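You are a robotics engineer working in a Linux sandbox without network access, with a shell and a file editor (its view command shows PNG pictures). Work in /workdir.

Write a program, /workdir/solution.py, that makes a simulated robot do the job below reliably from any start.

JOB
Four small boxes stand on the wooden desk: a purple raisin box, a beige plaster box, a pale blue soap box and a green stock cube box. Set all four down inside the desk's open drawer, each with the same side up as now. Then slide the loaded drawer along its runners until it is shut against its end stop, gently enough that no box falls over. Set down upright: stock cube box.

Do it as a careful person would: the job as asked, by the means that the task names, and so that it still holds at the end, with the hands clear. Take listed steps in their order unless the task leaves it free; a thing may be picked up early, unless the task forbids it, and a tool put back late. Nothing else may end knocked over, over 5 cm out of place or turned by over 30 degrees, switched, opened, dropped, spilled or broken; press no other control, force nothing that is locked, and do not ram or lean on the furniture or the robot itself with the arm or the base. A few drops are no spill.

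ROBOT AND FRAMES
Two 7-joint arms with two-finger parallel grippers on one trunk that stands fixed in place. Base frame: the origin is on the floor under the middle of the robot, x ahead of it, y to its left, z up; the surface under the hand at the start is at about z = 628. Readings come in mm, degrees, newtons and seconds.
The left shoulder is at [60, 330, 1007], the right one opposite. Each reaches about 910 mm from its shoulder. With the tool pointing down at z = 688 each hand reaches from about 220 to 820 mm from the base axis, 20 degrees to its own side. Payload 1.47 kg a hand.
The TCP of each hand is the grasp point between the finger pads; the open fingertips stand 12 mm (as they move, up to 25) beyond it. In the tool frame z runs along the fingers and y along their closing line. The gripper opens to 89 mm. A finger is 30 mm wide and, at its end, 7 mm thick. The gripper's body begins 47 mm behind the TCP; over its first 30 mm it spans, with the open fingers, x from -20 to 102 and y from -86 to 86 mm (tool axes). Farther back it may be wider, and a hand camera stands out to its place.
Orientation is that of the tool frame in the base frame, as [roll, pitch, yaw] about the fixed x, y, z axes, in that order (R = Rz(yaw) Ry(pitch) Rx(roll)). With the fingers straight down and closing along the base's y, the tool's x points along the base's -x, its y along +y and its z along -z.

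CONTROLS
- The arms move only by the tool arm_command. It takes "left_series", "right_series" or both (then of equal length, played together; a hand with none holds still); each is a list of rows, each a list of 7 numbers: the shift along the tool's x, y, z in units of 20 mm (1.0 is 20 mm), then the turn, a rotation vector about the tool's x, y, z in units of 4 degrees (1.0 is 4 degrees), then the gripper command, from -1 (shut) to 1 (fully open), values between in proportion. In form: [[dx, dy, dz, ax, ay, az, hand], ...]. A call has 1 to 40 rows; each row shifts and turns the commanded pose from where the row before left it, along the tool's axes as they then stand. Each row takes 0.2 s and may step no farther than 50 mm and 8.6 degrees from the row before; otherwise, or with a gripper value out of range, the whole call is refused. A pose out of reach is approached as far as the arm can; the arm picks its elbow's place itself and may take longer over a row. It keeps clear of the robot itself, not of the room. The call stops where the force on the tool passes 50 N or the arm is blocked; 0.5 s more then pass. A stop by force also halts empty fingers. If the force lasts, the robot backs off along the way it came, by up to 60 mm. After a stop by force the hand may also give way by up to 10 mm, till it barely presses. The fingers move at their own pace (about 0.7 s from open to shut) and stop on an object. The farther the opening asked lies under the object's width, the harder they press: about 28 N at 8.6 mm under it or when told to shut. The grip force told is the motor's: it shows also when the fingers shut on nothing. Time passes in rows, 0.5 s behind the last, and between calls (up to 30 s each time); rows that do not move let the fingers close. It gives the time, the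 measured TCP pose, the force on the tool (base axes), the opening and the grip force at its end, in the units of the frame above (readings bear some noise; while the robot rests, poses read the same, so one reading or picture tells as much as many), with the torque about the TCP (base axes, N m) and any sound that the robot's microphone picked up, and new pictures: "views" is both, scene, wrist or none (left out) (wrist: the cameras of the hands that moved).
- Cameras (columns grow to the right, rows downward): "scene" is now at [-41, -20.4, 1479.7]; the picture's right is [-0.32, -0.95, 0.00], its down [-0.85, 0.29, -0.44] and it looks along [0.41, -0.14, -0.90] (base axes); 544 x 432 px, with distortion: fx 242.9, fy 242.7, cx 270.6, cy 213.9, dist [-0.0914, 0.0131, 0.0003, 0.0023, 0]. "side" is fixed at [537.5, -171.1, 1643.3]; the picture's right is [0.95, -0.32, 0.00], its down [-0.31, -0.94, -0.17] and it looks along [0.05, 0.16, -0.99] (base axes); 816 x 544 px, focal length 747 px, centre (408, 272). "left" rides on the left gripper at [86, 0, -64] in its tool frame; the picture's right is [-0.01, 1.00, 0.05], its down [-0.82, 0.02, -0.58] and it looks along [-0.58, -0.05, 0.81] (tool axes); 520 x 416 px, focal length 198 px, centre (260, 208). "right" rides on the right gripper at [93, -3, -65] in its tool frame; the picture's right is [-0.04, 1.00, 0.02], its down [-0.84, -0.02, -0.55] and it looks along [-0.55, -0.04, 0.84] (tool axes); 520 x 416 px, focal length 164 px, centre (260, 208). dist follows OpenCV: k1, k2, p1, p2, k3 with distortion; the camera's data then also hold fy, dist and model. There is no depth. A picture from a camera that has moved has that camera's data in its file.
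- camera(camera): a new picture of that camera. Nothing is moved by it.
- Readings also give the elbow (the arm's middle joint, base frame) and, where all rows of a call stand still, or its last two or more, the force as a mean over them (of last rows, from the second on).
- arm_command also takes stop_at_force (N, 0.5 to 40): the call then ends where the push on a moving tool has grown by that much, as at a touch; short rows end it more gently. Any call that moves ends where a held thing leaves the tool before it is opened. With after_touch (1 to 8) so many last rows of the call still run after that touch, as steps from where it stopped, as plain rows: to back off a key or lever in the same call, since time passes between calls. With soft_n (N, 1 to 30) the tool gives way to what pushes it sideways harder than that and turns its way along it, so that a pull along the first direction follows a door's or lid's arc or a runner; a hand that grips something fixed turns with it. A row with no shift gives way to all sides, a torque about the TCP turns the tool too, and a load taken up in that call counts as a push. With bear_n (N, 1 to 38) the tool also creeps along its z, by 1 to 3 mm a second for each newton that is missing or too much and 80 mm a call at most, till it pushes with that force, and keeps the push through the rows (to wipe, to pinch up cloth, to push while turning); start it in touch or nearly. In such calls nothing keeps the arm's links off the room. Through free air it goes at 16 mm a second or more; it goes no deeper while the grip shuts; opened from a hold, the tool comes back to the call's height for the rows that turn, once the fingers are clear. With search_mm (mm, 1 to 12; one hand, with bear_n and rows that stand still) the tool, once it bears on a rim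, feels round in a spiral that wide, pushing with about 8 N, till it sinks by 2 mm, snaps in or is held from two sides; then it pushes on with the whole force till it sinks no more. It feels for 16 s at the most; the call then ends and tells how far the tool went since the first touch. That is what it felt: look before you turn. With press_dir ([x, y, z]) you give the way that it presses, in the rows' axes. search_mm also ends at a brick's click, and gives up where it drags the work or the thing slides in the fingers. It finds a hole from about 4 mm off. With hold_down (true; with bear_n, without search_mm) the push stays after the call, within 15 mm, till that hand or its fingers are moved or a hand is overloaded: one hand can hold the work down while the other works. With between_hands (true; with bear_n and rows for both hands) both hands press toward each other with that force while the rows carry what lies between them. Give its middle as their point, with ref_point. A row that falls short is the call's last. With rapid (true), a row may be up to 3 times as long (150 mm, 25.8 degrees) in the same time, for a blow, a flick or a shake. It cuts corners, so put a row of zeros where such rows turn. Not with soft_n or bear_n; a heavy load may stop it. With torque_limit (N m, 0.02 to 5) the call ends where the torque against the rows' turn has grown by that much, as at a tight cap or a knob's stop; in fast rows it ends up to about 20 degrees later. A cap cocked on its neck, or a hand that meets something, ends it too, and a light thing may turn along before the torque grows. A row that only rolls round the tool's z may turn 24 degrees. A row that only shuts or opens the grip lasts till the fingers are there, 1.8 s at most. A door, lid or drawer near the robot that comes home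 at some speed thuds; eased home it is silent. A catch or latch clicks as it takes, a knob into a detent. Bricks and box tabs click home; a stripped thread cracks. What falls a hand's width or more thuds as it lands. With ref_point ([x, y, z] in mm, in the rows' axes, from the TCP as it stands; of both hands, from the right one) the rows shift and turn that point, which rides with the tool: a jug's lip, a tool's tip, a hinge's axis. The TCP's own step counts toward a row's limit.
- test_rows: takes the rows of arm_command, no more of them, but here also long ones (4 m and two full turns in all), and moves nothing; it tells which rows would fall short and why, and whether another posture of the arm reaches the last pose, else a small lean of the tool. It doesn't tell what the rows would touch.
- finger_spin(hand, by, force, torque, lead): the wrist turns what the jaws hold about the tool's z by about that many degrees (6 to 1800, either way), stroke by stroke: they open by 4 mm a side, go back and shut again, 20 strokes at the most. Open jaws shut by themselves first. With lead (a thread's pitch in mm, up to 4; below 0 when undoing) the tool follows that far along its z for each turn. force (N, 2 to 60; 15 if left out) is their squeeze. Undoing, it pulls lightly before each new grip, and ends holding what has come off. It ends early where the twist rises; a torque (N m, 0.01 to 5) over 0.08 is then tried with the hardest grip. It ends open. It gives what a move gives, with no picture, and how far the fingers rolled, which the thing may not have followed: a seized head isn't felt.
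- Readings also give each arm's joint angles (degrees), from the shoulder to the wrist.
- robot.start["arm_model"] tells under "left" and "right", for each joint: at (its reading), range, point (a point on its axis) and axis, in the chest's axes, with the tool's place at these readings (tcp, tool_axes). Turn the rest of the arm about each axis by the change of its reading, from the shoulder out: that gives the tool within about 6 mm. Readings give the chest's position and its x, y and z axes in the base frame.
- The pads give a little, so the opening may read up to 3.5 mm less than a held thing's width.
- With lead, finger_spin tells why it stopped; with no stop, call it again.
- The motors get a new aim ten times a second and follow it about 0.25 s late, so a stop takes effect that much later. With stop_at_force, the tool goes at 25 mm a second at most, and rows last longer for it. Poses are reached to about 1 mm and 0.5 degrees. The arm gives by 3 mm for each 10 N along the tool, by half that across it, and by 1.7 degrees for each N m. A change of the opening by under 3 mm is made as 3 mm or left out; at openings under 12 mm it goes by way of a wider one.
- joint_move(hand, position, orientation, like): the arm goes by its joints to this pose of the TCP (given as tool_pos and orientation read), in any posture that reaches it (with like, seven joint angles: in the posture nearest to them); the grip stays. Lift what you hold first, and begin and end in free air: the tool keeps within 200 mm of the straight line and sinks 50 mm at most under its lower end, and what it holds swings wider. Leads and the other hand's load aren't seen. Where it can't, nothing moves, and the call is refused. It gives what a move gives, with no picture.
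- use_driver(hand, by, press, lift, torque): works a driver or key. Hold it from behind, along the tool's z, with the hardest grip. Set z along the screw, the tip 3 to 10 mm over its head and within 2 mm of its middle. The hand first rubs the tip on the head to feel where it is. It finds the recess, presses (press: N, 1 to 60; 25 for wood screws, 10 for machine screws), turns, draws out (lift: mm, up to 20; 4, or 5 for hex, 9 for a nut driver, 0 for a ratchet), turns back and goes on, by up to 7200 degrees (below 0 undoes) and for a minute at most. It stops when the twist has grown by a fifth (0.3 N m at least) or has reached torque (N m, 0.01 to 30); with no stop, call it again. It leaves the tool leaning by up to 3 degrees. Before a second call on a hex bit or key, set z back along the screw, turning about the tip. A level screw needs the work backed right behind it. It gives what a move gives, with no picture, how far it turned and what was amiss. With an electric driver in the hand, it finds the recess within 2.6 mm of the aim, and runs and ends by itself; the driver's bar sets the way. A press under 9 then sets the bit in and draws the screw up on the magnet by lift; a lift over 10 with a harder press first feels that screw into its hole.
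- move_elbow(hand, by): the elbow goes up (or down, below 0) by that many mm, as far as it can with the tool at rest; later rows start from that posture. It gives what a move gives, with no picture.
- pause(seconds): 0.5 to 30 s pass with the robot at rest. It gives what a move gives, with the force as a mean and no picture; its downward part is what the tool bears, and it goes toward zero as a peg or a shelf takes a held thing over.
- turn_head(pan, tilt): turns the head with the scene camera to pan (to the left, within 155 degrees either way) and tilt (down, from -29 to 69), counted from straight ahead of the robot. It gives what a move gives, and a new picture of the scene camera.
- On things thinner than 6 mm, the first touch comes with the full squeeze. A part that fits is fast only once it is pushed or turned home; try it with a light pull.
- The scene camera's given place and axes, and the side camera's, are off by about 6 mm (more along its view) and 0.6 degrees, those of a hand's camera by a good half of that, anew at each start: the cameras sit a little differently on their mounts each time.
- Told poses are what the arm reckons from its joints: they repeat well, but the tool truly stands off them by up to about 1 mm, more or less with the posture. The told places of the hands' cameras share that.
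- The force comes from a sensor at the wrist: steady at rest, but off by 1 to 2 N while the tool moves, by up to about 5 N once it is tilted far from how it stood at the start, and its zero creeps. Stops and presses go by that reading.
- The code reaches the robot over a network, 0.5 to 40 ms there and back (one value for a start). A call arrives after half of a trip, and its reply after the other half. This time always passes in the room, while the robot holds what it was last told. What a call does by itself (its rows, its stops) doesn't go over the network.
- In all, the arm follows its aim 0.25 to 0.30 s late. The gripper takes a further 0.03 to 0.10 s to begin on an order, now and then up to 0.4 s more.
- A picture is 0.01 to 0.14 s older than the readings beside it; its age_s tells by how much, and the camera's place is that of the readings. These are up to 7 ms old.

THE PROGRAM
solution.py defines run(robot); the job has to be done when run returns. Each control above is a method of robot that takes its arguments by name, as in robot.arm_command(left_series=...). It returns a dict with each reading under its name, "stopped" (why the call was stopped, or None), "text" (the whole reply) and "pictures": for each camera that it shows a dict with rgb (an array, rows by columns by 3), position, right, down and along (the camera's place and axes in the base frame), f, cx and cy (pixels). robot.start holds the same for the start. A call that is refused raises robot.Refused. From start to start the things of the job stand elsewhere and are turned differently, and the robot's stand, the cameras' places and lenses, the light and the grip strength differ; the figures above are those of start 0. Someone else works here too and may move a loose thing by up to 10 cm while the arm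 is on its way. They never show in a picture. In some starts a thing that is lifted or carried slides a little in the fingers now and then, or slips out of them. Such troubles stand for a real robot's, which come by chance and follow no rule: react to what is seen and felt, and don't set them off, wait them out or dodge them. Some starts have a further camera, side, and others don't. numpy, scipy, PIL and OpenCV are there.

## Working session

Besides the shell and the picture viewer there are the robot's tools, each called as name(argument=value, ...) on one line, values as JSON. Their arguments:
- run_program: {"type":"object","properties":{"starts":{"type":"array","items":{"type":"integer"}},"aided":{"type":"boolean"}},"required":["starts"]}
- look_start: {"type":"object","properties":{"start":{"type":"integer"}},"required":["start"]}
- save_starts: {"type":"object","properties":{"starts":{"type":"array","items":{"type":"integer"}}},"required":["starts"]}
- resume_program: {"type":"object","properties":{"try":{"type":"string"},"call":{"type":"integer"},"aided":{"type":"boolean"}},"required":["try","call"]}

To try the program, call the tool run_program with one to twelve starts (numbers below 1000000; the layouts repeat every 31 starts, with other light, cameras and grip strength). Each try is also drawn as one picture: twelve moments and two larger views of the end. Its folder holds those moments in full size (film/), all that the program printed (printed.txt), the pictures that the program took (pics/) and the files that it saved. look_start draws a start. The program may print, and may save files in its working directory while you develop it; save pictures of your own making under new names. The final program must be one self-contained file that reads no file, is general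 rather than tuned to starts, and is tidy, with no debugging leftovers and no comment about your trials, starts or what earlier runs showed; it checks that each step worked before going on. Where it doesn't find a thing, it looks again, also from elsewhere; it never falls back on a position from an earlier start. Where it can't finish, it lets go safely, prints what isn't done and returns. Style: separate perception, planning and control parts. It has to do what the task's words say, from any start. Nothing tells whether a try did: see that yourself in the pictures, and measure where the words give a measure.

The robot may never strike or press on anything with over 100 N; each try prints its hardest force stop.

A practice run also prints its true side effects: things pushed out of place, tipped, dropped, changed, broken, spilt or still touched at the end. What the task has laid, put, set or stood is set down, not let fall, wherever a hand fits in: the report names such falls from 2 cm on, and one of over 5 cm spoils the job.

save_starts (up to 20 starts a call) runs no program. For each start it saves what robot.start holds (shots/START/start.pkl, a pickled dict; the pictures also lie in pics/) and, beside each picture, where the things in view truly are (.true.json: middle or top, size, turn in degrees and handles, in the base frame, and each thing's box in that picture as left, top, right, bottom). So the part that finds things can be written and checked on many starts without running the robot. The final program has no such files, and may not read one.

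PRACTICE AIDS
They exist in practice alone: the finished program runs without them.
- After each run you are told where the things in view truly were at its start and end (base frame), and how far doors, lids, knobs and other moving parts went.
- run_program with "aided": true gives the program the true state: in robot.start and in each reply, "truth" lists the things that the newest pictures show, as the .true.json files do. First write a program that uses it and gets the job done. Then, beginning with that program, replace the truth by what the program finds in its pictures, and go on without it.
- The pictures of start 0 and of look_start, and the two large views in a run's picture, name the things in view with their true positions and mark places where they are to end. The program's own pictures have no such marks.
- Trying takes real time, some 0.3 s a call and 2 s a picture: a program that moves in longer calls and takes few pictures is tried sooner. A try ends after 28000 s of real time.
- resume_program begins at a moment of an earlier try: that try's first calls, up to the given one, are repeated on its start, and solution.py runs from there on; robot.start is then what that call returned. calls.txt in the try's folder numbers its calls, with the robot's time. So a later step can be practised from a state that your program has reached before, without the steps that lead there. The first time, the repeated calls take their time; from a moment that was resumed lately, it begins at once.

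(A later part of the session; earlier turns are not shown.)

```bash
cd /workdir && sed -n 480,760p src/c_percept.py
```

```text
        if in_drawer:
            tells = (hits[..., 0] > low[0]) & (outside[..., 1] < 0)
            for screen in desk.top(), desk.front():
                tells &= ~screen.hides(view.eye, desk.to_base(hits))
        else:
            tells = outside.max(-1) < 50
        for box in self.known:
            tells &= ~box.hides(view.eye, desk.to_base(eye + 2000 * rays))
        return cv2.resize(np.float32(tells & view.unmasked), tuple(view.size))

    def candidates(self, name, stands, askew):
        """Likely poses of a box: the area that each explains, and the box."""
        bright = [colour for colour in PALETTE if colour not in (*self.ground, "dark")]
        images = [weights * (0.7 * view.share(BOX_COLOURS[name]) + 0.6 * view.share(bright)
                             - 0.5 * view.share(self.ground) - 0.3)
                  for view, weights in zip(self.views, self.weights)]
        spots = self.desk.to_base(lattice(*self.area, self.level, 5))
        heat = np.nansum(overlay(self.views, images, spots + 20 * Z), 0)
        heat = cv2.GaussianBlur(heat, (0, 0), 2.2)
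        warm = heat > max(0.1, 0.3 * heat.max())
        sums, seen = ([image.cumsum(1) for image in group] for group in (images, self.weights))
        sizes, found = np.sort(BOX_SIZES[name])[::-1] / 2, []
        for seed in spots[warm][spread_out(spots[warm], np.argsort(-heat[warm]), 6)]:
            fits = [self._climb(sums, seed, Box(np.eye(4), sizes[stand], name, askew=askew))
                    for stand in stands]
            area, box = max(fits, key=lambda fit: fit[0])
            shown = self._total(seen, box.at(CORNERS)[None], seed)[0]
            if area > max(0.15 * shown, 500):
                found.append((area, box))
        return found

    def _climb(self, sums, seed, box):
        """Sets the box where its outline takes in most evidence, near the seed."""
        best = level_pose(*seed + box.half[2] * Z, np.arange(12) * 15 * DEG)
        freedom = np.array([(1, 1, box.askew), 1.3 * DEG * np.array([box.askew, box.askew, 1])])
        for spread in (24, 20, 15) * box.askew + (11, 7, 4, 2.5, 1.2):
            poses = np.tile(best, (70 if box.askew else 13, 1, 1))
            noise = self.random.normal(size=(len(poses), 2, 3)) * spread * freedom
            noise[:len(best)] = 0
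            poses[:, :3, 3] += noise[:, 0]
            poses[:, :3, :3] = Rotation.from_rotvec(noise[:, 1]).as_matrix() @ poses[:, :3, :3]
            corners = apply(poses, CORNERS * box.half)
            sunk = np.maximum(seed[2] - corners[..., 2].min(1), 0)
            poses[:, 2, 3] += sunk
            totals = self._total(sums, corners + sunk[:, None, None] * Z, seed)
            best = poses[np.argsort(-totals)[:6]]
        box.pose = best[0]
        return totals.max(), box.recast(max(ROLLS, key=lambda roll: box.pose[2] @ roll[2]))

    def _total(self, sums, corners, seed):
        """The evidence within the outlines of cuboids, over all views, in square mm."""
        total = np.zeros(len(corners))
        for view, running in zip(self.views, sums):
            depth = view.local(seed)[2]
            if depth > 60:
                total += outline_sums(running, view.project(corners)) * (depth / view.focal[0]) ** 2
        return total


def outline_sums(running, corners):
    """An image's sum within each cuboid's outline, from its running sums along the rows."""
    height, width = running.shape
    top, bottom = (np.clip(end(corners[..., 1], 1), 0, height - 1) for end in (np.min, np.max))
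    rows = top[:, None] + (bottom - top)[:, None] * (np.arange(16) + 0.5) / 16
    start, way = corners[:, EDGES[:, 0], None], np.diff(corners[:, EDGES], axis=2)
    share = (rows[:, None] - start[..., 1]) / (way[..., 1] + 1e-9)
    crossed, columns = np.abs(share - 0.5) <= 0.5, start[..., 0] + share * way[..., 0]
    left, right = (sample(running, np.dstack([np.clip(ends - 0.5, 0, width - 1), rows])) for ends in
                   (np.where(crossed, columns, width).min(1), np.where(crossed, columns, 0).max(1)))
    return (right - left).mean(1) * (bottom - top)


def find_boxes(views, desk, names, known=(), levels=LEVELS, stands=STANDS, askew=False):
    """Those of the named boxes that the views show, no two of them in one place."""
    searches = [BoxSearch(views, desk, level == "drawer", known) for level in levels]
    options = [sum((search.candidates(name, stands, askew) for search in searches), [(0, None)])
               for name in names]

    @functools.cache
    def overlap(one, two):
        return one.distance(two.at(lattice((-1, 1), (-1, 1), -0.3, 0.25).reshape(-1, 3))).min() < -5

    def worth(choice):
        boxes = [box for _, box in choice if box]
        pairs = [*itertools.combinations(boxes, 2),
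                 *itertools.product(boxes, () if askew else known)]
        return -1 if any(overlap(*pair) for pair in pairs) else sum(area for area, _ in choice)

    return [box for _, box in max(itertools.product(*options), key=worth) if box]


def face_prints(views, box, screens):
    """For each face of a box: how sharply the best view shows it, and its pattern."""
    face, prints = lattice((-0.8, 0.8), (-0.8, 0.8), 1, 0.04), []
    for axis, side in itertools.product(range(3), (-1, 1)):
        points = box.at(np.roll(face * (1, 1, side), axis + 1, -1))
        best = 0.0, np.zeros(face.shape[:2])
        for view in views:
            sight = view.eye - points.mean((0, 1))
            facing = side * box.pose[:3, axis] @ sight / norm(sight)
            sharpness = (facing - 0.2) * min(view.focal[0] / norm(sight), 1)
            if sharpness > best[0] and view.shows(points, screens).mean() > 0.85:
                light = sample(view.tones[..., 2], view.project(points))
                cells = 25 / np.roll(box.half, -axis - 1)[:2]   # to the mm
                fine, broad = (ndimage.gaussian_filter(light, blur * cells) for blur in (1.5, 14))
                best = sharpness, (fine - broad) / np.hypot((fine - broad).std(), 0.02)
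        prints.append(best)
    return prints


def likeness(prints, others):
    """How well the patterns agree face by face, each weighted by the poorer of its two sights."""
    return sum(min(a, b) * ((one * two).mean() - 0.45)
               for (a, one), (b, two) in zip(prints, others))


class Scene:
    """What is known of the desk, the boxes and the things around them."""

    def __init__(self):
        self.desk, self.clutter = None, []
        self.boxes, self.doubtful, self.traces = {}, [], []
        self.prints, self.meant = {}, {}
        self.set_down = set()   # the boxes that were last let go on a surface, and did not fall

    def waiting(self):
        """The boxes that still have to be picked up."""
        return [box for box in self.boxes.values() if box not in self.stored()]

    def lies_right(self, box):
        return self.desk.holds(box) and not box.rolls_needed and not box.askew

    def stored(self):
        return [box for box in self.boxes.values()
                if box.name in self.set_down and self.lies_right(box)]

    def neighbours(self, box):
        return [b for b in self.boxes.values() if b is not box]

    def missing(self):
        return [name for name in BOX_SIZES if name not in self.boxes]

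    def lost(self, box):
        del self.boxes[box.name]

    def taken(self, box):
        self.lost(box)
        self.set_down.discard(box.name)

    def placed(self, box):
        self.boxes[box.name], self.meant[box.name] = box, box.up[2]
        self.set_down.add(box.name)

    def _fit(self, views, desk, boxes, reaches):
        """Fits the desk and the boxes to new views and to the earlier traces."""
        for reach in reaches:
            fresh = trace_scene(views, desk, boxes, reach)
            adjust(self.traces + fresh, desk, max(1.0, reach / 5))
        return fresh

    def locate_desk(self, views):
        """Finds the desk in views from afar, and gives a score; above 1.6 there is no doubt."""
        best = 0.0
        for desk, score in guess_desks(views):
            if score + 1.5 < best:
                break
            for view in views:
                view.sort_colours(desk)
            desk.opening = max(find_opening(views, desk), 100)
            share, count = support(self._fit(views, desk, [], (45, 30, 18, 10, 6)), desk)
            score += share * min(count / 200, 1) + len(find_boxes(views, desk, BOX_SIZES)) / 8
            say('desk', round(score, 2), round(share, 2), count, desk.measures[:5])  #DEV
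            if score > best:
                best, self.desk, self.clutter = score, desk, desk.unexplored()
            for view in views:
                view.mount.offset = np.eye(4)
        return best

    def survey(self, views, least_share):
        """Finds the clutter, and the boxes that show this share of their outline, in some views."""
        desk = self.desk
        for view in views:
            view.sort_colours(desk)
        if not self.traces:
            desk.opening = find_opening(views, desk)
            self._fit(views, desk, [], (30, 18, 10, 6))
        known = list(self.boxes.values())
        traces = trace_scene(views, desk, known, 4)
        stayed = [box for box in known for share, count in [support(traces, box, 2.5)]
                  if share > 0.62 or count < 12]
        fits = self._search(views, stayed)
        found = [box for share, box in fits if share > least_share]
        self.doubtful = [box for _, box in fits if box not in found]
        self.boxes = {box.name: box for box in stayed + found}
        self.traces += self._fit(views, desk, stayed + found, (4, 3))
        self.clutter = find_clutter(views, desk, stayed + found)
        for box in found:
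            self._recognise(views, box)

    def _search(self, views, known):
        """The best fits for the other boxes, each with the share of its outline that shows.

        Where the likeliest pose fits badly, each way to stand is tried, and then leaning.
        """
        best = {name: (0.3, None) for name in BOX_SIZES if all(b.name != name for b in known)}
        one_by_one = [([level], [stand], False) for level in LEVELS for stand in STANDS]
        for *ways, askew in [(LEVELS, STANDS, False), *one_by_one, (LEVELS, STANDS, True)]:
            enough, reaches = (0.7, (12, 10, 8, 6, 4, 3)) if askew else (0.8, (8, 5, 3))
            sure = known + [box for share, box in best.values() if share > enough]
            names = [name for name, (share, _) in best.items() if share <= enough
                     and (name in self.prints or not askew)]
            found = find_boxes(views, self.desk, names, sure, *ways, askew) if names else []
            traces = self._fit(views, self.desk, sure + found, reaches) if found else []
            for box in found:
                share = support(traces, box)[0] - self._oddness(box)
                say('found', box.name, askew, round(share, 2), support(traces, box)[1], self.desk.local(box.middle), 2 * box.half, round(np.degrees(np.arccos(min(box.pose[2, 2], 1)))))  #DEV
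                if share > best[box.name][0]:
                    best[box.name] = share, box
        return [(share, box) for share, box in best.values() if box]

    def _oddness(self, box):
        """What is held against a fit for leaning, for an odd size, or for standing on nothing."""
        off_size = np.abs(box.half - box.expected()[0][6:]) - 0.05 * box.half - 0.7
        afloat = min(surface.distance(box.at(-Z)[0]) for surface in self.desk.supports()) > 5
        return 0.1 * off_size.clip(0).sum() + (0.08 if box.askew else afloat)

    def _recognise(self, views, box):
        """Learns a box's print at first sight; later the print tells which side was up."""
        screens = self.neighbours(box) + self.desk.screens()
        if box.name not in self.prints:
            self.prints[box.name] = box, face_prints(views, box, screens)
            self.set_down.add(box.name)
            return
        first, prints = self.prints[box.name]
        meant = self.meant.get(box.name, 1.0)
        bias = 0.3 if box.name in self.set_down else 0.04

        def merit(roll):
            unturned = abs(roll[2, 2] - meant) < 0.5
            return likeness(prints, face_prints(views, box.recast(roll), screens)) + bias * unturned

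        rolls = [roll for roll in ROLLS
                 if (np.argsort(box.recast(roll).half) == np.argsort(first.half)).all()]
        box.up = max(rolls, key=merit)[2, :3]
        say('side', box.name, box.up, [(r[2, :3].astype(int).tolist(), round(merit(r), 2)) for r in rolls])  #DEV

    def confirms(self, view, box, least_share):
        """Whether a close view shows the box where it is thought to be. If so, it is taken in."""
        view.sort_colours(self.desk)
        twin, others = replace(box), self.neighbours(box)
        for reach in (9, 5, 3):
            fresh = [trace for trace in trace_scene([view], self.desk, others + [twin], reach)
                     if trace.thing is twin]
            adjust(self.traces + fresh, self.desk, max(1.0, reach / 5))
        share, count = support(fresh, twin, 1.8)
        moved = norm(twin.at(CORNERS) - box.at(CORNERS)).max()
        say('confirm', box.name, round(share, 2), count, round(moved, 1))  #DEV
        if count >= 12 and (share < least_share or moved > 7):
            return False
        self.traces += [replace(trace, thing=box) for trace in fresh]
        adjust(self.traces, self.desk, 1.0)
        first, prints = self.prints[box.name]
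        if first is box:
            closer = face_prints([view], box, others)
            prints[:] = [max(pair, key=lambda face: face[0]) for pair in zip(prints, closer)]
        return True

    def drawer_moved(self, opening):
        """The drawer takes its boxes along, and what was traced before no longer holds."""
        move = shift(*(self.desk.opening - opening) * self.desk.frame[:3, 0])
        for box in self.stored():
            box.pose = move @ box.pose
        self.desk.opening, self.traces = opening, []

    def measure_opening(self, view):
        view.sort_colours(self.desk)
        self.drawer_moved(find_opening([view], self.desk))
```

```bash
cd /workdir && sed -n 1,400p src/d_plan.py
```

```text
# ======================================================================================
# Planning
# ======================================================================================

FAR = 60.0          # clearances are not told apart beyond this
TRAVEL_ROOM = 14.0  # the clearance kept on the way from one place to the next
LINK_ROOM = 10.0    # what the arm's links keep on top of the hand's clearance


@dataclass
class Obstacles:
    blocks: list
    balls: np.ndarray = None

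    def plus(self, blocks):
        return replace(self, blocks=self.blocks + list(blocks))

    def clearance(self, centres, radii):
        """The least distance from any obstacle, for each set of balls in a stack."""
        least = np.full(centres.shape[:-2], FAR)
        if not least.size:
            return least
        middles = centres.mean(-2)
        spans = (norm(centres - middles[..., None, :]) + radii).max(-1)
        for solid in self.blocks:
            near = solid.distance(middles) - spans < least
            if near.any():
                gaps = (solid.distance(centres[near]) - radii).min(-1)
                least[near] = np.minimum(least[near], gaps)
        if self.balls is not None:
            near = self._from_balls(middles) - spans < least
            if near.any():
                gaps = (self._from_balls(centres[near]) - radii).min(-1)
                least[near] = np.minimum(least[near], gaps)
        return least

    def _from_balls(self, points):
        gaps = cdist(points.reshape(-1, 3), self.balls[:, :3]) - self.balls[:, 3]
        return gaps.min(1).reshape(points.shape[:-1])


@dataclass
class Reach:
    """A pose that the tool sinks to from straight above, and the posture it comes from."""
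    tool: np.ndarray
    above: np.ndarray
    standoff: np.ndarray
    posture: np.ndarray     # at the standoff
    cost: float


@dataclass
class Grasp:
    hand: str
    box: Box
    neighbours: list
    reach: Reach
    load: Box               # the gripped box in the tool frame, with the z that it is set down with
    width: float
    gap: float              # the opening on the way down


@dataclass(eq=False)
class Place:
    box: Box
    reach: Reach
    room: float


@dataclass
class Drag:
    """A box drawn over the desk by fingertips that press on its top."""
    hand: str
    box: Box
    reach: Reach
    move: np.ndarray

    GAP = 12.0


@dataclass
class Stroke:
    """A push of the shut fingers on the drawer's face."""
    hand: str
    touch: np.ndarray       # the tool at the face, in the desk frame, with the drawer shut
    until: float            # the opening at which the stroke ends
    posture: np.ndarray     # a little before the face
    cost: float

    LEAD = 14.0

    def tool(self, desk, opening):
        return desk.frame @ shift(-opening) @ self.touch


def squeeze_cost(room, ample):
    return 13 * np.maximum(1 - room / ample, 0) ** 2


def release_gap(width):
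    return min(width + 12, FULL_GAP)


def side_grips(box, quarter):
    """Ways to pinch one pair of a box's sides: tool poses, holds and costs.

    The tool tilts about its closing line. A little lean or skew, which the box follows as the
    fingers shut, adds reach where nothing else does.
    """
    length, width, height = 2 * box.half[[quarter % 2, 1 - quarter % 2, 2]]
    deep = max(4.0, height - 32)
    tilt, lean, skew, along, lowest = grid(
        np.radians([0, 7, 14, 21, 28, 36, 45, 54, -7, -14, -21, -28, -36, -45, -54]),
        np.radians([0, -8, 8]), np.radians([0, -11, 11]),
        np.linspace(-1, 1, 7) * max(length / 2 - 13, 3), (deep, max(deep + 4, height - 12)))
    x, y, back = grid(np.linspace(-16, 16, 9), (-1, 1), np.linspace(0, 38, 11))
    pads = np.c_[x, y * width / 2, fingertip(width - 2) - back]

    def seated(rotations):
        points = apply(rotations, pads)
        rise = lowest - points[..., 2].min(1)
        touching = points[..., 2] + rise[:, None] < height
        middles = apply(rotations, pads * (1, 0, 1))
        centre = (middles * touching[..., None]).sum(1) / touching.sum(1)[:, None]
        place = shift(along - centre[:, 0], -centre[:, 1], rise - height / 2)
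        return turn(Z, quarter * np.pi / 2) @ place @ rotations

    square = turn(Y, tilt) @ DOWN
    tools = box.pose @ seated(turn(Z, skew) @ turn(X, lean) @ square)
    cost = ((tilt / (30 * DEG)) ** 2 + (along / 25) ** 2 + 4.0 * (lean != 0) + 4.0 * (skew != 0)
            + 2.5 * (lowest > deep) + 0.8 * (width > length) + 1.0 * (height > 1.3 * length))
    spread = 32 * np.abs(np.tan(skew)) + height * np.abs(np.tan(lean))
    return tools, inverse(seated(square)), cost, width, width + spread


def grip_families(box, rolling):
    """The box as it will be set down, with what side_grips gives, for each pair of its sides.

    With `rolling`, it is set down a quarter turn nearer to right side up.
    """
    for quarter, angle in itertools.product(range(4), (-90, 90) if rolling else (0,)):
        rolled = box.recast(turn((Y, X)[quarter % 2], angle * DEG))
        if not rolling or rolled.rolls_needed < box.rolls_needed:
            flatter = min(box, rolled, key=lambda b: b.half[2])
            tools, holds, *rest = side_grips(flatter, quarter)
            yield rolled, tools, holds @ inverse(flatter.pose) @ rolled.pose, *rest


def level_routes(start, end, heights):
    """Ways for a box, as (step, way, 4, 4) in the desk frame: up, and round one corner to the end.

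    The box turns on the way, and is upright again by the corner.
    """
    leaning = np.cross(Z, start[:3, 2])
    leaning *= np.arccos(min(start[2, 2], 1)) / max(norm(leaning), 1e-9)
    yaw = heading(Rotation.from_rotvec(-leaning).as_matrix() @ start[:3, :3])
    swing = (heading(end) - yaw) % (2 * np.pi)
    x, y, z, turned, swing = grid(
        (-70, 35, start[0, 3]), [*np.linspace(start[1, 3], end[1, 3], 3), 80, 170], heights,
        (0, 0.5, 1), (swing, swing - 2 * np.pi))
    stops = ((*start[:2, 3], z, yaw, 1), (x, y, z, yaw + turned * swing, 0),
             (*end[:2, 3], z, yaw + swing, 0))
    up, corner, over = (np.array(np.broadcast_arrays(*stop)) for stop in stops)
    *places, tilted = np.hstack([np.linspace(up, corner, 18, False, axis=1),
                                 np.linspace(corner, over, 19, axis=1)])
    routes = level_pose(*places)
    tilts = Rotation.from_rotvec(tilted[:, :1] * leaning).as_matrix()
    routes[..., :3, :3] = tilts[:, None] @ routes[..., :3, :3]
    return routes


class Planner:
    """Chooses postures, paths, grasps, places and pushes for what a Scene knows."""

    def __init__(self, arms, scene):
        self.arms, self.scene = arms, scene
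        self.hands = []     # those that are free to move
        self.working = None
        self.idle = {}      # the posture of each arm while the other one works
        self.random = np.random.default_rng(0)
        trunk = shift(*(arms["left"].shoulder + arms["right"].shoulder) / 2)
        self.trunk = [Block.spanning(trunk, (-200, 118), (-460, 460), (-320, -262)),
                      Block.spanning(trunk, (-150, 30), (-90, 90), (-1000, -300)),
                      Block.spanning(trunk, (-200, -70), (-60, 60), (-300, 560))]
        self.mounts = [Block.spanning(shift(*arm.shoulder), (-70, 70), (-70, 70), (-270, 70))
                       for arm in arms.values()]

    # ---- Clearance ----

    def obstacles(self, hand, boxes):
        """All that is in a hand's way, but for the surfaces that the boxes stand on."""
        desk = self.scene.desk
        blocks = self.trunk + desk.fittings() + desk.keep_out() + self.scene.clutter + list(boxes)
        balls = self.arms[other(hand)].coarse_balls(self.idle[other(hand)]) + (0, 0, 0, 15)
        return Obstacles(blocks, balls)

    def everything(self, hand):
        return self.obstacles(hand, self.scene.boxes.values()).plus(self.scene.desk.supports())

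    def link_room(self, hand, q, obstacles):
        return obstacles.clearance(*self.arms[hand].link_balls(q)) - LINK_ROOM

    def room(self, hand, q, balls, obstacles):
        tools = self.arms[hand].tool(q)
        return np.minimum(obstacles.plus(self.mounts).clearance(*carried(tools, balls)),
                          self.link_room(hand, q, obstacles))

    # ---- Paths ----

    def path(self, hand, start, goal, balls, obstacles):
        """Postures that lead from start to goal by straight moves of the joints, or None."""
        for scatter in (0, 60, 200):
            nodes = np.vstack([start, goal, self._waypoints(hand, start, goal, scatter)])
            room = self.room(hand, nodes, balls, obstacles)
            keep = (room > TRAVEL_ROOM) | (np.arange(len(nodes)) < 2)
            route = self._search(hand, nodes[keep], room[keep], balls, obstacles)
            if route is not None:
                return route
        return None

    def _waypoints(self, hand, start, goal, scatter):
        arm = self.arms[hand]
        ends = np.array([start, goal, np.r_[start[:6], goal[6]], np.r_[goal[:6], start[6]],
                         (start + goal) / 2])
        which, rise = grid(range(len(ends)), (0, 35, 80, 140, 220))
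        raised, reached = arm.solve(shift(z=rise) @ arm.tool(ends)[which], ends[which])
        raised = raised[reached & ((rise > 0) | (which > 1))]
        around = np.vstack([ends, raised])
        around = around[self.random.integers(len(around), size=scatter)]
        around += self.random.normal(size=around.shape) * np.radians([25, 18, 12, 18, 15, 20, 40])
        return np.vstack([raised, np.clip(around, arm.low, arm.high)])

    def _search(self, hand, nodes, room, balls, obstacles):
        """The shortest way from node 0 to node 1; a leg is checked only when a way needs it."""
        levers = np.array([600, 600, 400, 450, 280, 280, 120])
        lengths = cdist(nodes * levers, nodes * levers)
        costs, checked = lengths + 60, set()
        for _ in range(250):
            total, before = dijkstra(costs, indices=1, return_predecessors=True)
            if not np.isfinite(total[0]):
                return None
            route = [0]
            while route[-1] != 1:
                route.append(before[route[-1]])
            for a, b in zip(route, route[1:]):
                if (a, b) in checked:
                    continue
                leg = np.linspace(nodes[a], nodes[b], int(lengths[a, b] / 12) + 3)
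                gone = np.linspace(0, lengths[a, b], len(leg))
                needed = np.minimum(room[a] + 0.05 * gone, room[b] + 0.05 * gone[::-1]) - 1.5
                needed = np.minimum(needed, TRAVEL_ROOM)
                if (self.room(hand, leg, balls, obstacles) < needed).any():
                    costs[a, b] = costs[b, a] = 0
                    break
                checked.add((a, b))
            else:
                return [q for a, b in zip(route, route[1:])
                        for q in self._split(hand, nodes[a], nodes[b])]
        return None

    def _split(self, hand, a, b):
        """Cuts a leg until the tool stays near the straight line on each piece."""
        way = self.arms[hand].tool(np.linspace(a, b, 9))[:, :3, 3]
        if norm(way - np.linspace(way[0], way[-1], 9)).max() < 35:
            return [b]
        return self._split(hand, a, (a + b) / 2) + self._split(hand, (a + b) / 2, b)

    def rest_postures(self, hand, now):
        """Folded postures out of the other arm's way, the best first."""
        arm = self.arms[hand]
        outward = np.sign(arm.shoulder[1])
        q = np.tile(np.radians([0.0, -42, 0, 135, 0, 87, 0]), (6, 1))
        q[:, 0] = arm.sense * outward * np.radians([35, 20, 5, -10, -25, -40])
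        q[:, 6] = np.clip(now[6], -90 * DEG, 90 * DEG)
        return q[self.room(hand, q, arm.hand_balls(FULL_GAP), self.everything(hand)) > 35]

    # ---- Looking ----

    def viewpoints(self, hand, now, view, eye, targets):
        """Postures that show the targets to a hand's camera from near the eye, the best first.

        `view` is any picture of that camera with the fingers open.
        """
        arm = self.arms[hand]
        inward = (arm.shoulder - eye) * (1, 1, 0)
        back, spin, pitch = grid(np.arange(0, 281, 40.0), np.arange(0, 360, 20) * DEG,
                                 np.radians([8, 20, 32]))
        eyes = eye + back[:, None] * inward / norm(inward)
        along = targets.mean(0) - eyes
        along /= norm(along)[:, None]
        right = np.cross(np.c_[np.cos(spin), np.sin(spin), 0 * spin], along)
        right /= norm(right)[:, None]
        cameras = shift(*eyes.T)
        cameras[:, :3, :3] = np.stack([right, np.cross(along, right), along], -1)
        cameras = cameras @ turn(X, -pitch)
        shown = view.shows(apply(view.pose @ inverse(cameras), targets)).mean(1)
        tools = cameras @ inverse(arm.lens)
        q, reached = arm.solve(tools)
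        cost = (12 * (1 - shown) + back / 50 + 2 * (1 + tools[:, 2, 2]) + arm.strain(q)
                + 0.25 * np.abs(q - now).max(1))
        q, cost = q[reached], cost[reached]
        clear = self.room(hand, q, arm.hand_balls(FULL_GAP), self.everything(hand)) > 22
        return q[clear][np.argsort(cost[clear])]

    # ---- Picking and placing ----

    def reaches(self, hand, tools, rise, costs, balls, obstacles):
        """A Reach for each tool pose that the arm can sink to along `rise`, under its index."""
        arm = self.arms[hand]
        solid = obstacles.plus(self.scene.desk.supports())
        q, reached = arm.solve(tools)
        index = np.flatnonzero(reached)
        index = index[self.link_room(hand, q[index], solid) > 0]
        if not len(index):
            return {}
        q, tools = q[index], tools[index]
        above = shift(*rise) @ tools
        standoff = self._standoffs(above, balls, solid)
        ways = [shift(*rise * share) @ tools for share in (0.33, 0.67)] + [above, standoff]
        postures, through = arm.follow(q, ways)
        through &= self.room(hand, postures[-1], balls, solid) > 5
        strain = np.maximum(arm.strain(q), arm.strain(postures[-1]))
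        return {i: Reach(tools[k], above[k], standoff[k], postures[-1, k], costs[i] + strain[k])
                for k, i in enumerate(index) if through[k]}

    @staticmethod
    def _standoffs(poses, balls, obstacles):
        """The poses, each moved a little aside if it is too near something to travel from."""
        tight = obstacles.clearance(*carried(poses, balls)) < TRAVEL_ROOM
        bearing = np.arange(8) * np.pi / 4
        aside = shift(20 * np.cos(bearing), 20 * np.sin(bearing), 5) @ poses[tight][:, None]
        best = obstacles.clearance(*carried(aside, balls)).argmax(1)
        poses = poses.copy()
        poses[tight] = aside[np.arange(len(best)), best]
        return poses

    def grasps(self, box, neighbours, rolling=None):
        """The ways in which the hands can pick up a box from among others, the best first."""
        rolling = box.rolls_needed if rolling is None else rolling
        found = sum((self._grasps(hand, box, neighbours, rolling) for hand in self.hands), [])
        return sorted(found, key=lambda grasp: grasp.reach.cost)

    def _grasps(self, hand, box, neighbours, rolling):
        arm, desk = self.arms[hand], self.scene.desk
        obstacles, floors = self.obstacles(hand, neighbours), Obstacles(desk.supports())
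        height = 2 * box.half[2] + 40
        if desk.holds(box) or box.askew:
            obstacles, height = obstacles.plus(desk.supports()[:1 + box.askew]), max(height, 95)
        found = []
        for rolled, tools, holds, cost, width, span in grip_families(box, rolling):
            cost = cost + 0.6 * (hand != self.working)
            wrists = tools[:, :3, 3] - 247 * tools[:, :3, 2]
            usable = (span < WIDEST_GRIP) & (norm(wrists - arm.shoulder) < 725)
            centres, radii = carried(inverse(holds), arm.housing)
            usable &= (centres[..., 2] - radii).min(1) + rolled.half[2] > 6
            usable[usable] = floors.clearance(*carried(tools[usable], arm.housing)) > 6
            order = np.flatnonzero(usable)[np.argsort(cost[usable], kind="stable")]
            closing = tools[0, :3, 1]
            rise = Z - closing[2] * closing
            for part in np.split(order, range(180, len(order), 180)):
                if not len(part) or (found and cost[part[0]] > found[0].reach.cost + 1):
                    break
                gaps, room = self._openings(arm, tools[part], width, span[part], obstacles)
                part, gaps, room = part[room > 1], gaps[room > 1], room[room > 1]
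                if not len(part):
                    continue
                reaches = self.reaches(hand, tools[part], height * rise / norm(rise),
                                       cost[part] + squeeze_cost(room, 9),
                                       arm.hand_balls(FULL_GAP), obstacles.plus([box]))
                found += [Grasp(hand, box, neighbours, reach,
                                replace(rolled, pose=holds[part[k]], askew=False), width, gaps[k])
                          for k, reach in reaches.items()]
                found.sort(key=lambda grasp: grasp.reach.cost)
        return found

    @staticmethod
    def _openings(arm, tools, width, span, obstacles):
        """For each tool pose, the opening with most room on both sides of the fingers."""
        gaps = np.unique(np.minimum(width + np.array([5, 8, 12, 17, 24, 32]), FULL_GAP))
        outside = [obstacles.clearance(*carried(tools, np.vstack([pad_balls(g), linkage_balls(g)])))
                   for g in gaps]
        room = np.minimum(np.minimum.accumulate(outside), (gaps[:, None] - span) / 2)
        housing = obstacles.clearance(*carried(tools, arm.housing)) - 2
        return gaps[room.argmax(0)], np.minimum(room.max(0), housing)

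    def places(self, grasp, in_drawer=True, count=1100):
        """Free places for a gripped box, on the drawer's floor or on the desk's top."""
        arm, desk, load = self.arms[grasp.hand], self.scene.desk, grasp.load
        area = desk.inside if in_drawer else ((10, 300), (-20, desk.left_end - 10))
        surface, *others = desk.supports()[::-1 if in_drawer else 1]
        yaw = self.random.integers(24, size=count) * 15 * DEG
        yaw[::2] = self.random.integers(4, size=len(yaw[::2])) * 90 * DEG
        extent = np.abs(turn(Z, yaw)[:, :2, :3]) @ load.half + 9
        low, high = np.array(area).T
        spare = high - low - 2 * extent
        spot = low + extent + self.random.random((count, 2)) * spare
        poses = desk.frame @ level_pose(*spot.T, desk.floor * in_drawer + load.half[2], yaw)
        tools = poses @ inverse(load.pose)
```

```bash
cd /workdir && sed -n 400,650p src/d_plan.py; cat src/e_control.py
```

```text
        tools = poses @ inverse(load.pose)
        balls = self.laden_balls(grasp, release_gap(grasp.width))
        beside = [box for box in grasp.neighbours if desk.holds(box) == in_drawer]
        obstacles = self.obstacles(grasp.hand, beside).plus(others)
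        room = obstacles.clearance(*carried(tools, balls))
        gripping = arm.hand_balls(grasp.width - 2)
        off_surface = Obstacles([surface]).clearance(*carried(tools, gripping))
        good = np.flatnonzero((spare.min(1) > 0) & (room > 4) & (off_surface > 0.5))
        if not len(good):
            return []
        cost = squeeze_cost(room, 18) / 2 + 0.3 * np.abs(np.sin(2 * yaw))
        reaches = self.reaches(grasp.hand, tools[good], 95 * Z, cost[good], balls, obstacles)
        for reach in reaches.values():
            reach.cost += 0.25 * np.abs(reach.posture - grasp.reach.posture).max()
        return [Place(replace(load, pose=poses[good[k]]), reach, room[good[k]])
                for k, reach in reaches.items()]

    def laden_balls(self, grasp, gap):
        """A hand together with the box that it grips."""
        load = np.column_stack(carried(grasp.load.pose, outline_balls(grasp.load.half)))
        return np.vstack([self.arms[grasp.hand].hand_balls(gap), load])

    def pick_order(self):
        """Grasps for as many of the waiting boxes as can be stored, with their possible places.

        The easiest box goes first, which makes room for the fingers at its neighbours.
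        """
        standing, order, options = list(self.scene.boxes.values()), [], {}
        waiting = [box for box in self.scene.waiting() if box.rolls_needed < 2]
        while waiting:
            for box in waiting:
                if box not in options:
                    options[box] = self.grasps(box, [b for b in standing if b is not box])
            choice = self._with_places([grasp for box in waiting for grasp in options[box]])
            if choice is None:
                break
            order.append(choice)
            taken = choice[0].box
            waiting.remove(taken)
            standing.remove(taken)
            options = {box: options[box] for box in waiting if taken.distance(box.middle) > 170}
        return order

    def _with_places(self, grasps, in_drawer=True, most_tries=150):
        """A grasp that is easy and leaves a good choice of places, with these places; or None."""
        tried, best, least = [], None, np.inf
        for grasp in sorted(grasps, key=lambda grasp: grasp.reach.cost):
            if grasp.reach.cost + 1.8 > least or len(tried) == most_tries:
                break
            if any(g.box is grasp.box and g.hand == grasp.hand
                   and (np.abs(g.load.pose - grasp.load.pose) < (0.16, 0.16, 0.16, 22)).all()
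                   for g in tried):
                continue
            tried.append(grasp)
            places = self.places(grasp, in_drawer)
            if places and (cost := grasp.reach.cost + 14 / np.sqrt(len(places))) < least:
                best, least, most_tries = (grasp, places), cost, min(most_tries, len(tried) + 25)
        return best

    def stand_ins(self, order):
        """Grasps and places for the boxes left out of an order, as if they stood handy."""
        choices = []
        for box in self.scene.waiting():
            if all(grasp.box is not box for grasp, _ in order):
                handy = replace(box, pose=self.scene.desk.frame @ shift(50, 130, box.half[2]))
                choices.append(self._with_places(self.grasps(handy, self.scene.stored())))
        return [choice for choice in choices if choice]

    def arrange(self, order):
        """Places for the first box of an order, those first that suit the boxes that follow."""
        few = (250, 250, 110, 32)[len(order) - 1]   # taken as they come, and as many by their cost
        choices = [places[:few] + sorted(places[few:], key=lambda place: place.reach.cost)[:few]
                   for _, places in order]
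        totals = np.zeros([len(places) for places in choices], np.float32)
        index = np.indices(totals.shape, sparse=True)
        for i, ((grasp, _), places) in enumerate(zip(order, choices)):
            totals += np.float32([place.reach.cost for place in places])[index[i]]
            laden = carried(np.array([place.reach.tool for place in places]),
                            self.laden_balls(grasp, release_gap(grasp.width)))
            for j, earlier in enumerate(choices[:i]):
                room = np.float32([Obstacles([place.box]).clearance(*laden) for place in earlier])
                totals += np.where(room > 5, squeeze_cost(room, 18) / 2, 99)[index[j], index[i]]
        return [choices[0][k] for k in np.argsort(totals.reshape(len(totals), -1).min(1))]

    def carry(self, grasp, now, tool, place):
        """Tool poses that take a gripped box, low over the desk, to above its place, or None."""
        hand, load, desk = grasp.hand, grasp.load, self.scene.desk
        start, end = inverse(desk.frame) @ [tool @ load.pose, place.box.pose]
        heights = load.half[2] + np.array([desk.floor + 20, 36, 48, 68, 100])
        routes = level_routes(start, end, heights)
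        turns = np.abs(np.diff(routes[..., :3, :3], axis=0)).max((2, 3))
        strides = np.maximum(norm(np.diff(routes[..., :3, 3], axis=0)), 120 * turns)
        cost = (strides * (40 + self._fall(load, routes[1:, :, :3, 3]))).sum(0)
        gone = np.pad(strides.cumsum(0), ((1, 0), (0, 0)))

        tools = desk.frame @ routes @ inverse(load.pose)
        balls = self.laden_balls(grasp, grasp.width)
        beside = self.obstacles(hand, self.scene.boxes.values()).plus(self.mounts)
        ends = beside.clearance(*carried(np.array([tool, place.reach.tool]), balls)) - 2.5
        needed = np.minimum(ends[0] + 0.04 * gone, ends[1] + 0.04 * (gone[-1] - gone)).clip(max=12)
        for part in np.array_split(np.argsort(cost), 12):
            sinking = [tools[-1, part] + share * (place.reach.tool - tools[-1, part])
                       for share in (0.33, 0.67, 1)]
            postures, through = self.arms[hand].follow(np.tile(now, (len(part), 1)),
                                                       [*tools[:, part], *sinking])
            part, postures = part[through], postures[:len(tools), through]
            room = self.room(hand, postures, balls, self.everything(hand))
            clear = (room > needed[:, part]).all(0)
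            if clear.any():
                way = tools[:, part[clear][0]]
                low = shift(z=42) @ place.reach.tool
                roomy = place.room > 12 and way[-1, 2, 3] > low[2, 3]
                return np.array([*way, low]) if roomy else way
        return None

    def _fall(self, load, middles):
        """How bad a fall of the load would be from these places, which are in the desk frame."""
        desk, (x, y, z) = self.scene.desk, np.moveaxis(middles, -1, 0)
        (near, _), (_, half) = desk.inside
        over_top = (x > 15) & (y < desk.left_end - 15)
        over_floor = (x > near + 20) & (np.abs(y) < half - 20)
        fall = z - load.half[2] - np.select([over_top, over_floor], [0, desk.floor], -700)
        for box in self.scene.boxes.values():
            beneath = desk.to_base(middles) * (1, 1, 0) + box.middle * Z
            fall += 150 * (box.distance(beneath) < load.half[:2].mean())
        return np.maximum(fall, 0)

    # ---- Preparing a box that cannot be stored as it stands ----

    def regrasp(self, box):
        """A grasp and places on the desk that bring a box nearer to being stored, or None."""
        neighbours = self.scene.neighbours(box)
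        for rolling in (True, False):
            choice = self._with_places(self.grasps(box, neighbours, rolling), False)
            if choice is None:
                continue
            grasp, places = choice
            rated = []
            for place in sorted(places[:40], key=lambda place: place.reach.cost)[:16]:
                onward = self.grasps(place.box, neighbours)
                if onward:
                    rated.append((place.reach.cost + onward[0].reach.cost, len(rated), place))
            if rated:
                return grasp, [place for *_, place in sorted(rated)]
        return None

    def drag(self, hand, box, most_cost):
        """A way to draw the box to where it can be stored easily enough, or None."""
        arm, balls = self.arms[hand], self.arms[hand].hand_balls(Drag.GAP)
        tilt, bearing = grid(np.radians([0, 20, 35, 45, 54, -20, -35, -45, -54]),
                             np.arange(0, 360, 15) * DEG)
        tools = turn(Z, bearing) @ turn(Y, tilt) @ DOWN
        pads, radii = carried(tools, pad_balls(Drag.GAP) * (1, 0, 1, 1))
        lowest = pads[..., 2:] < pads[..., 2:].min(1, keepdims=True) + 0.1
        touch = (pads * lowest).sum(1) / lowest.sum(1) - radii[0] * Z
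        tools = shift(*(box.middle + box.half[2] * Z - touch).T) @ tools
        neighbours = self.scene.neighbours(box)
        obstacles = self.obstacles(hand, neighbours)
        solid = obstacles.plus(self.scene.desk.supports())
        clear = solid.clearance(*carried(tools, balls)) > 6
        reaches = self.reaches(hand, tools[clear], 45 * Z, (tilt[clear] / (30 * DEG)) ** 2,
                               arm.hand_balls(FULL_GAP), obstacles.plus([box]))
        reaches = sorted(reaches.values(), key=lambda reach: reach.cost)
        for move in self._free_moves(hand, box, obstacles)[:12] if reaches else ():
            grasps = self.grasps(replace(box, pose=move @ box.pose), neighbours)
            easy = [grasp for grasp in grasps if grasp.reach.cost < most_cost]
            if not self._with_places(easy, most_tries=60):
                continue
            for reach in reaches:
                way = between(reach.tool, move @ reach.tool, 4)
                postures, through = arm.follow(reach.posture[None], way[:, None])
                if through[0] and self.room(hand, postures, balls, solid).min() > 6:
                    return Drag(hand, box, reach, move)
        return None

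    def _free_moves(self, hand, box, obstacles):
        """Shifts of a box that keep it on the desk and meet nothing, the most promising first."""
        desk = self.scene.desk
        length, bearing = grid((40, 75, 110), np.arange(0, 360, 15) * DEG)
        moves = shift(*(length * [np.cos(heading(box.pose) + bearing),
                                  np.sin(heading(box.pose) + bearing)]))
        ways = np.array([between(box.pose, move @ box.pose, 10) for move in moves])
        outline = outline_balls(box.half)
        room = obstacles.clearance(*carried(ways, outline))
        ends = ways[:, -1, :3, 3]
        x, y, _ = desk.local(ends).T
        tipping = np.abs(np.c_[np.cos(bearing), np.sin(bearing)]) * 1.3 * box.half[2]
        steady = (tipping < box.half[:2]).all(1)
        free = room.min(1) > min(obstacles.clearance(*carried(box.pose[None], outline))[0], 6) - 1
        good = steady & free & (x > 25) & (y < desk.left_end - 25)
        cost = norm(ends - self.arms[hand].shoulder) - 3 * room[:, -1].clip(max=35) + 0.3 * length
        return moves[good][np.argsort(cost[good])]

    # ---- Pushing the drawer ----

    def best_strokes(self, posture):
        """Strokes of one hand, the best first; short ones count where long ones are cramped."""
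        found = [stroke for left in (0, 0.35, 0.6, 0.8) for hand in self.hands for stroke in
                 self.strokes(hand, posture if hand == self.working else self.idle[hand], left)]
        found.sort(key=lambda stroke: stroke.cost + (stroke.hand != self.working))
        return [stroke for stroke in found if stroke.hand == found[0].hand]

    def strokes(self, hand, now, left):
        """Ways to push the drawer till this share of its opening is left."""
        arm, desk = self.arms[hand], self.scene.desk
        until = left * desk.opening
        if 0 < until < 60:
            return []
        tilt, bearing, spin, across, depth = grid(
            np.radians([-12, 0, 12, 28, 42, 52]), np.radians([-50, -25, 0, 25, 50]),
            np.arange(0, 360, 30) * DEG, (-195, -125, -55, 55, 125, 195), (14, 26, 42, 62))
        touch = turn(Z, bearing) @ turn(Y, -tilt) @ turn(Z, spin) @ DOWN
        pads, radii = carried(touch, pad_balls(0))
        foremost = pads[np.arange(len(pads)), pads[..., 0].argmax(1)]
        target = np.c_[np.full(len(pads), desk.RECESS - radii[0]), across, desk.front_top - depth]
        touch = shift(*(target - foremost).T) @ touch

        ended = replace(desk, opening=until)
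        behind_pads = np.vstack([linkage_balls(0), arm.housing])
        balls = arm.hand_balls(0)
        at_end = desk.frame @ shift(-until) @ touch
        start = desk.frame @ shift(-desk.opening - Stroke.LEAD) @ touch
        obstacles = self.everything(hand)
        room = np.minimum.reduce([
            Obstacles([ended.top(), ended.knob()]).clearance(*carried(at_end, balls)),
            Obstacles([ended.front()]).clearance(*carried(at_end, behind_pads)) + 8,
            obstacles.plus(self.mounts).clearance(*carried(start, balls))])
        good = np.flatnonzero(room > 4)
        if not len(good):
            return []
        q, reached = arm.solve(start[good])
        good, q = good[reached], q[reached]
        if not len(good):
            return []
        ways = [desk.frame @ shift(-opening) @ touch[good]
                for opening in np.linspace(desk.opening, until - 20, 9)]
        postures, through = arm.follow(q, ways)
        postures = np.concatenate([q[None], postures])
        through &= self.link_room(hand, postures, obstacles).min(0) > 4
        cost = (arm.strain(postures).max(0) + squeeze_cost(room[good], 14) + 8 / depth[good]
                + np.abs(across[good]) / 100 + np.abs(bearing[good]) + np.abs(np.sin(spin[good]))
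                + 0.2 * np.abs(q - now).max(1) + 5 * np.sqrt(left))
        return [Stroke(hand, touch[good[k]], until, q[k], cost[k]) for k in np.flatnonzero(through)]


# ======================================================================================
# Control
# ======================================================================================

class Trouble(Exception):
    """A step did not go as planned."""


class Body:
    """The robot's readings and motions, in poses, postures and views."""

    MOST_ROWS = 38
    GRIP_STIFFNESS = 2.5    # newtons for each mm that the opening lies under a carton's width

    def __init__(self, robot):
        self.robot, self.reading = robot, dict(robot.start)
        chest = make_pose(self.reading["chest position"], np.array(self.reading["chest axes"]).T)
        self.arms, self.asked_gap = {}, {}
        self.mounts = {"scene": Mount(4, 0.4), "left": Mount(2, 0.22), "right": Mount(2, 0.22)}
        for hand in HANDS:
            lens = inverse(self.tool(hand)) @ camera_pose(robot.start["pictures"][hand])
            self.arms[hand] = Arm(robot.start["arm_model"][hand], chest, lens)
            self.asked_gap[hand] = self.gap(hand)
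        self.first_views = {camera: self.view(camera, robot.start["pictures"][camera])
                            for camera in self.mounts}

    def _call(self, control, **arguments):
        """Runs a control and gives the reason why it was stopped, if any."""
        try:
            reply = getattr(self.robot, control)(**arguments)
        except self.robot.Refused as refusal:
            raise Trouble(f"{control} was refused: {refusal}") from refusal
        self.reading.update(reply)
        return reply["stopped"]

    def tool(self, hand):
        rotation = Rotation.from_euler("xyz", self.reading[f"{hand}_orientation"], degrees=True)
        return make_pose(self.reading[f"{hand}_tool_pos"], rotation.as_matrix())

    def posture(self, hand):
        return np.radians(self.reading[f"{hand}_joint angles"])

    def gap(self, hand):
        return self.reading[f"{hand}_finger_gap"]

    def force(self, hand):
        return np.array(self.reading[f"{hand}_force"])

    def grip_force(self, hand):
        return self.reading[f"{hand}_grip_force"]

    def holds(self, hand):
        """Whether the fingers press on something other than each other."""
        return self.grip_force(hand) > 2 and self.gap(hand) > 15

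    def view(self, camera, picture):
        balls = []
        for hand, arm in self.arms.items():
            balls += [np.column_stack(arm.link_balls(self.posture(hand))),
                      np.column_stack(carried(self.tool(hand), arm.hand_balls(self.gap(hand)))),
                      [(*(arm.shoulder - drop * Z), 60) for drop in (70, 140, 210)]]
        wide_open = camera in HANDS and self.gap(camera) > FULL_GAP - 1
        fingertips = Fingertips(self.tool(camera), self.gap(camera)) if wide_open else None
        return View(picture, self.mounts[camera], np.vstack(balls), fingertips)

    def look(self, camera):
        """A picture taken once the robot has come to rest."""
        self.rest()
        self._call("camera", camera=camera)
        return self.view(camera, self.reading["pictures"][camera])

    def look_around(self, pan_degrees, tilt_degrees):
        self._call("turn_head", pan=pan_degrees, tilt=tilt_degrees)
        return self.look("scene")

    def rest(self):
        self._call("pause", seconds=0.5)

    def swing(self, hand, q):
        """Goes to a posture by the joints or, if that is refused, along the tool's way there."""
        way = self.arms[hand].tool(np.linspace(self.posture(hand), q, 12))
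        angles = Rotation.from_matrix(way[-1, :3, :3]).as_euler("xyz", degrees=True)
        try:
            return self._call("joint_move", hand=hand, position=way[-1, :3, 3].tolist(),
                              orientation=angles.tolist(), like=np.degrees(q).tolist())
        except Trouble:
            say('joint_move refused')  #DEV
            return self.slide(hand, way[1:])

    def slide(self, hand, goals, speed=100.0, **limits):
        """Goes straight to a pose, or through a stack of poses, at `speed` mm a second."""
        poses = [self.tool(hand)]
        for goal in goals.reshape(-1, 4, 4):
            way = inverse(poses[-1]) @ goal
            length = max(norm(way[:3, 3]), 200 * norm(rotation_vector(way[:3, :3])))
            poses.extend(between(poses[-1], goal, int(length / (0.2 * speed)) + 1))
        steps = inverse(poses[:-1]) @ poses[1:]
        rows = np.c_[steps[:, :3, 3] / 20, rotation_vector(steps[:, :3, :3]) / (4 * DEG)]
        for part in np.array_split(rows, len(rows) // self.MOST_ROWS + 1):
            stopped = self._play(hand, part, **limits)
            if stopped:
                return stopped
        return None

    def set_gap(self, hand, gap):
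        self.asked_gap[hand] = float(np.clip(gap, 0, FULL_GAP))
        return self._play(hand, np.zeros((2, 6)))

    def squeeze(self, hand, width, force):
        """Shuts the fingers on a box of about this width, till they press with about this force."""
        gap, lacking = width, force
        for _ in range(3):
            gap -= lacking / self.GRIP_STIFFNESS
            self.set_gap(hand, width + 4)   # the fingers cannot make small steps
            self.set_gap(hand, gap)
            lacking = force - self.grip_force(hand)
            if lacking < force / 4:
                break

    def _play(self, hand, rows, **limits):
        grip = min(2 * self.asked_gap[hand] / FULL_GAP - 1, 1.0)
        series = [row + [grip] for row in rows.tolist()]
        return self._call("arm_command", **{f"{hand}_series": series}, **limits)
```

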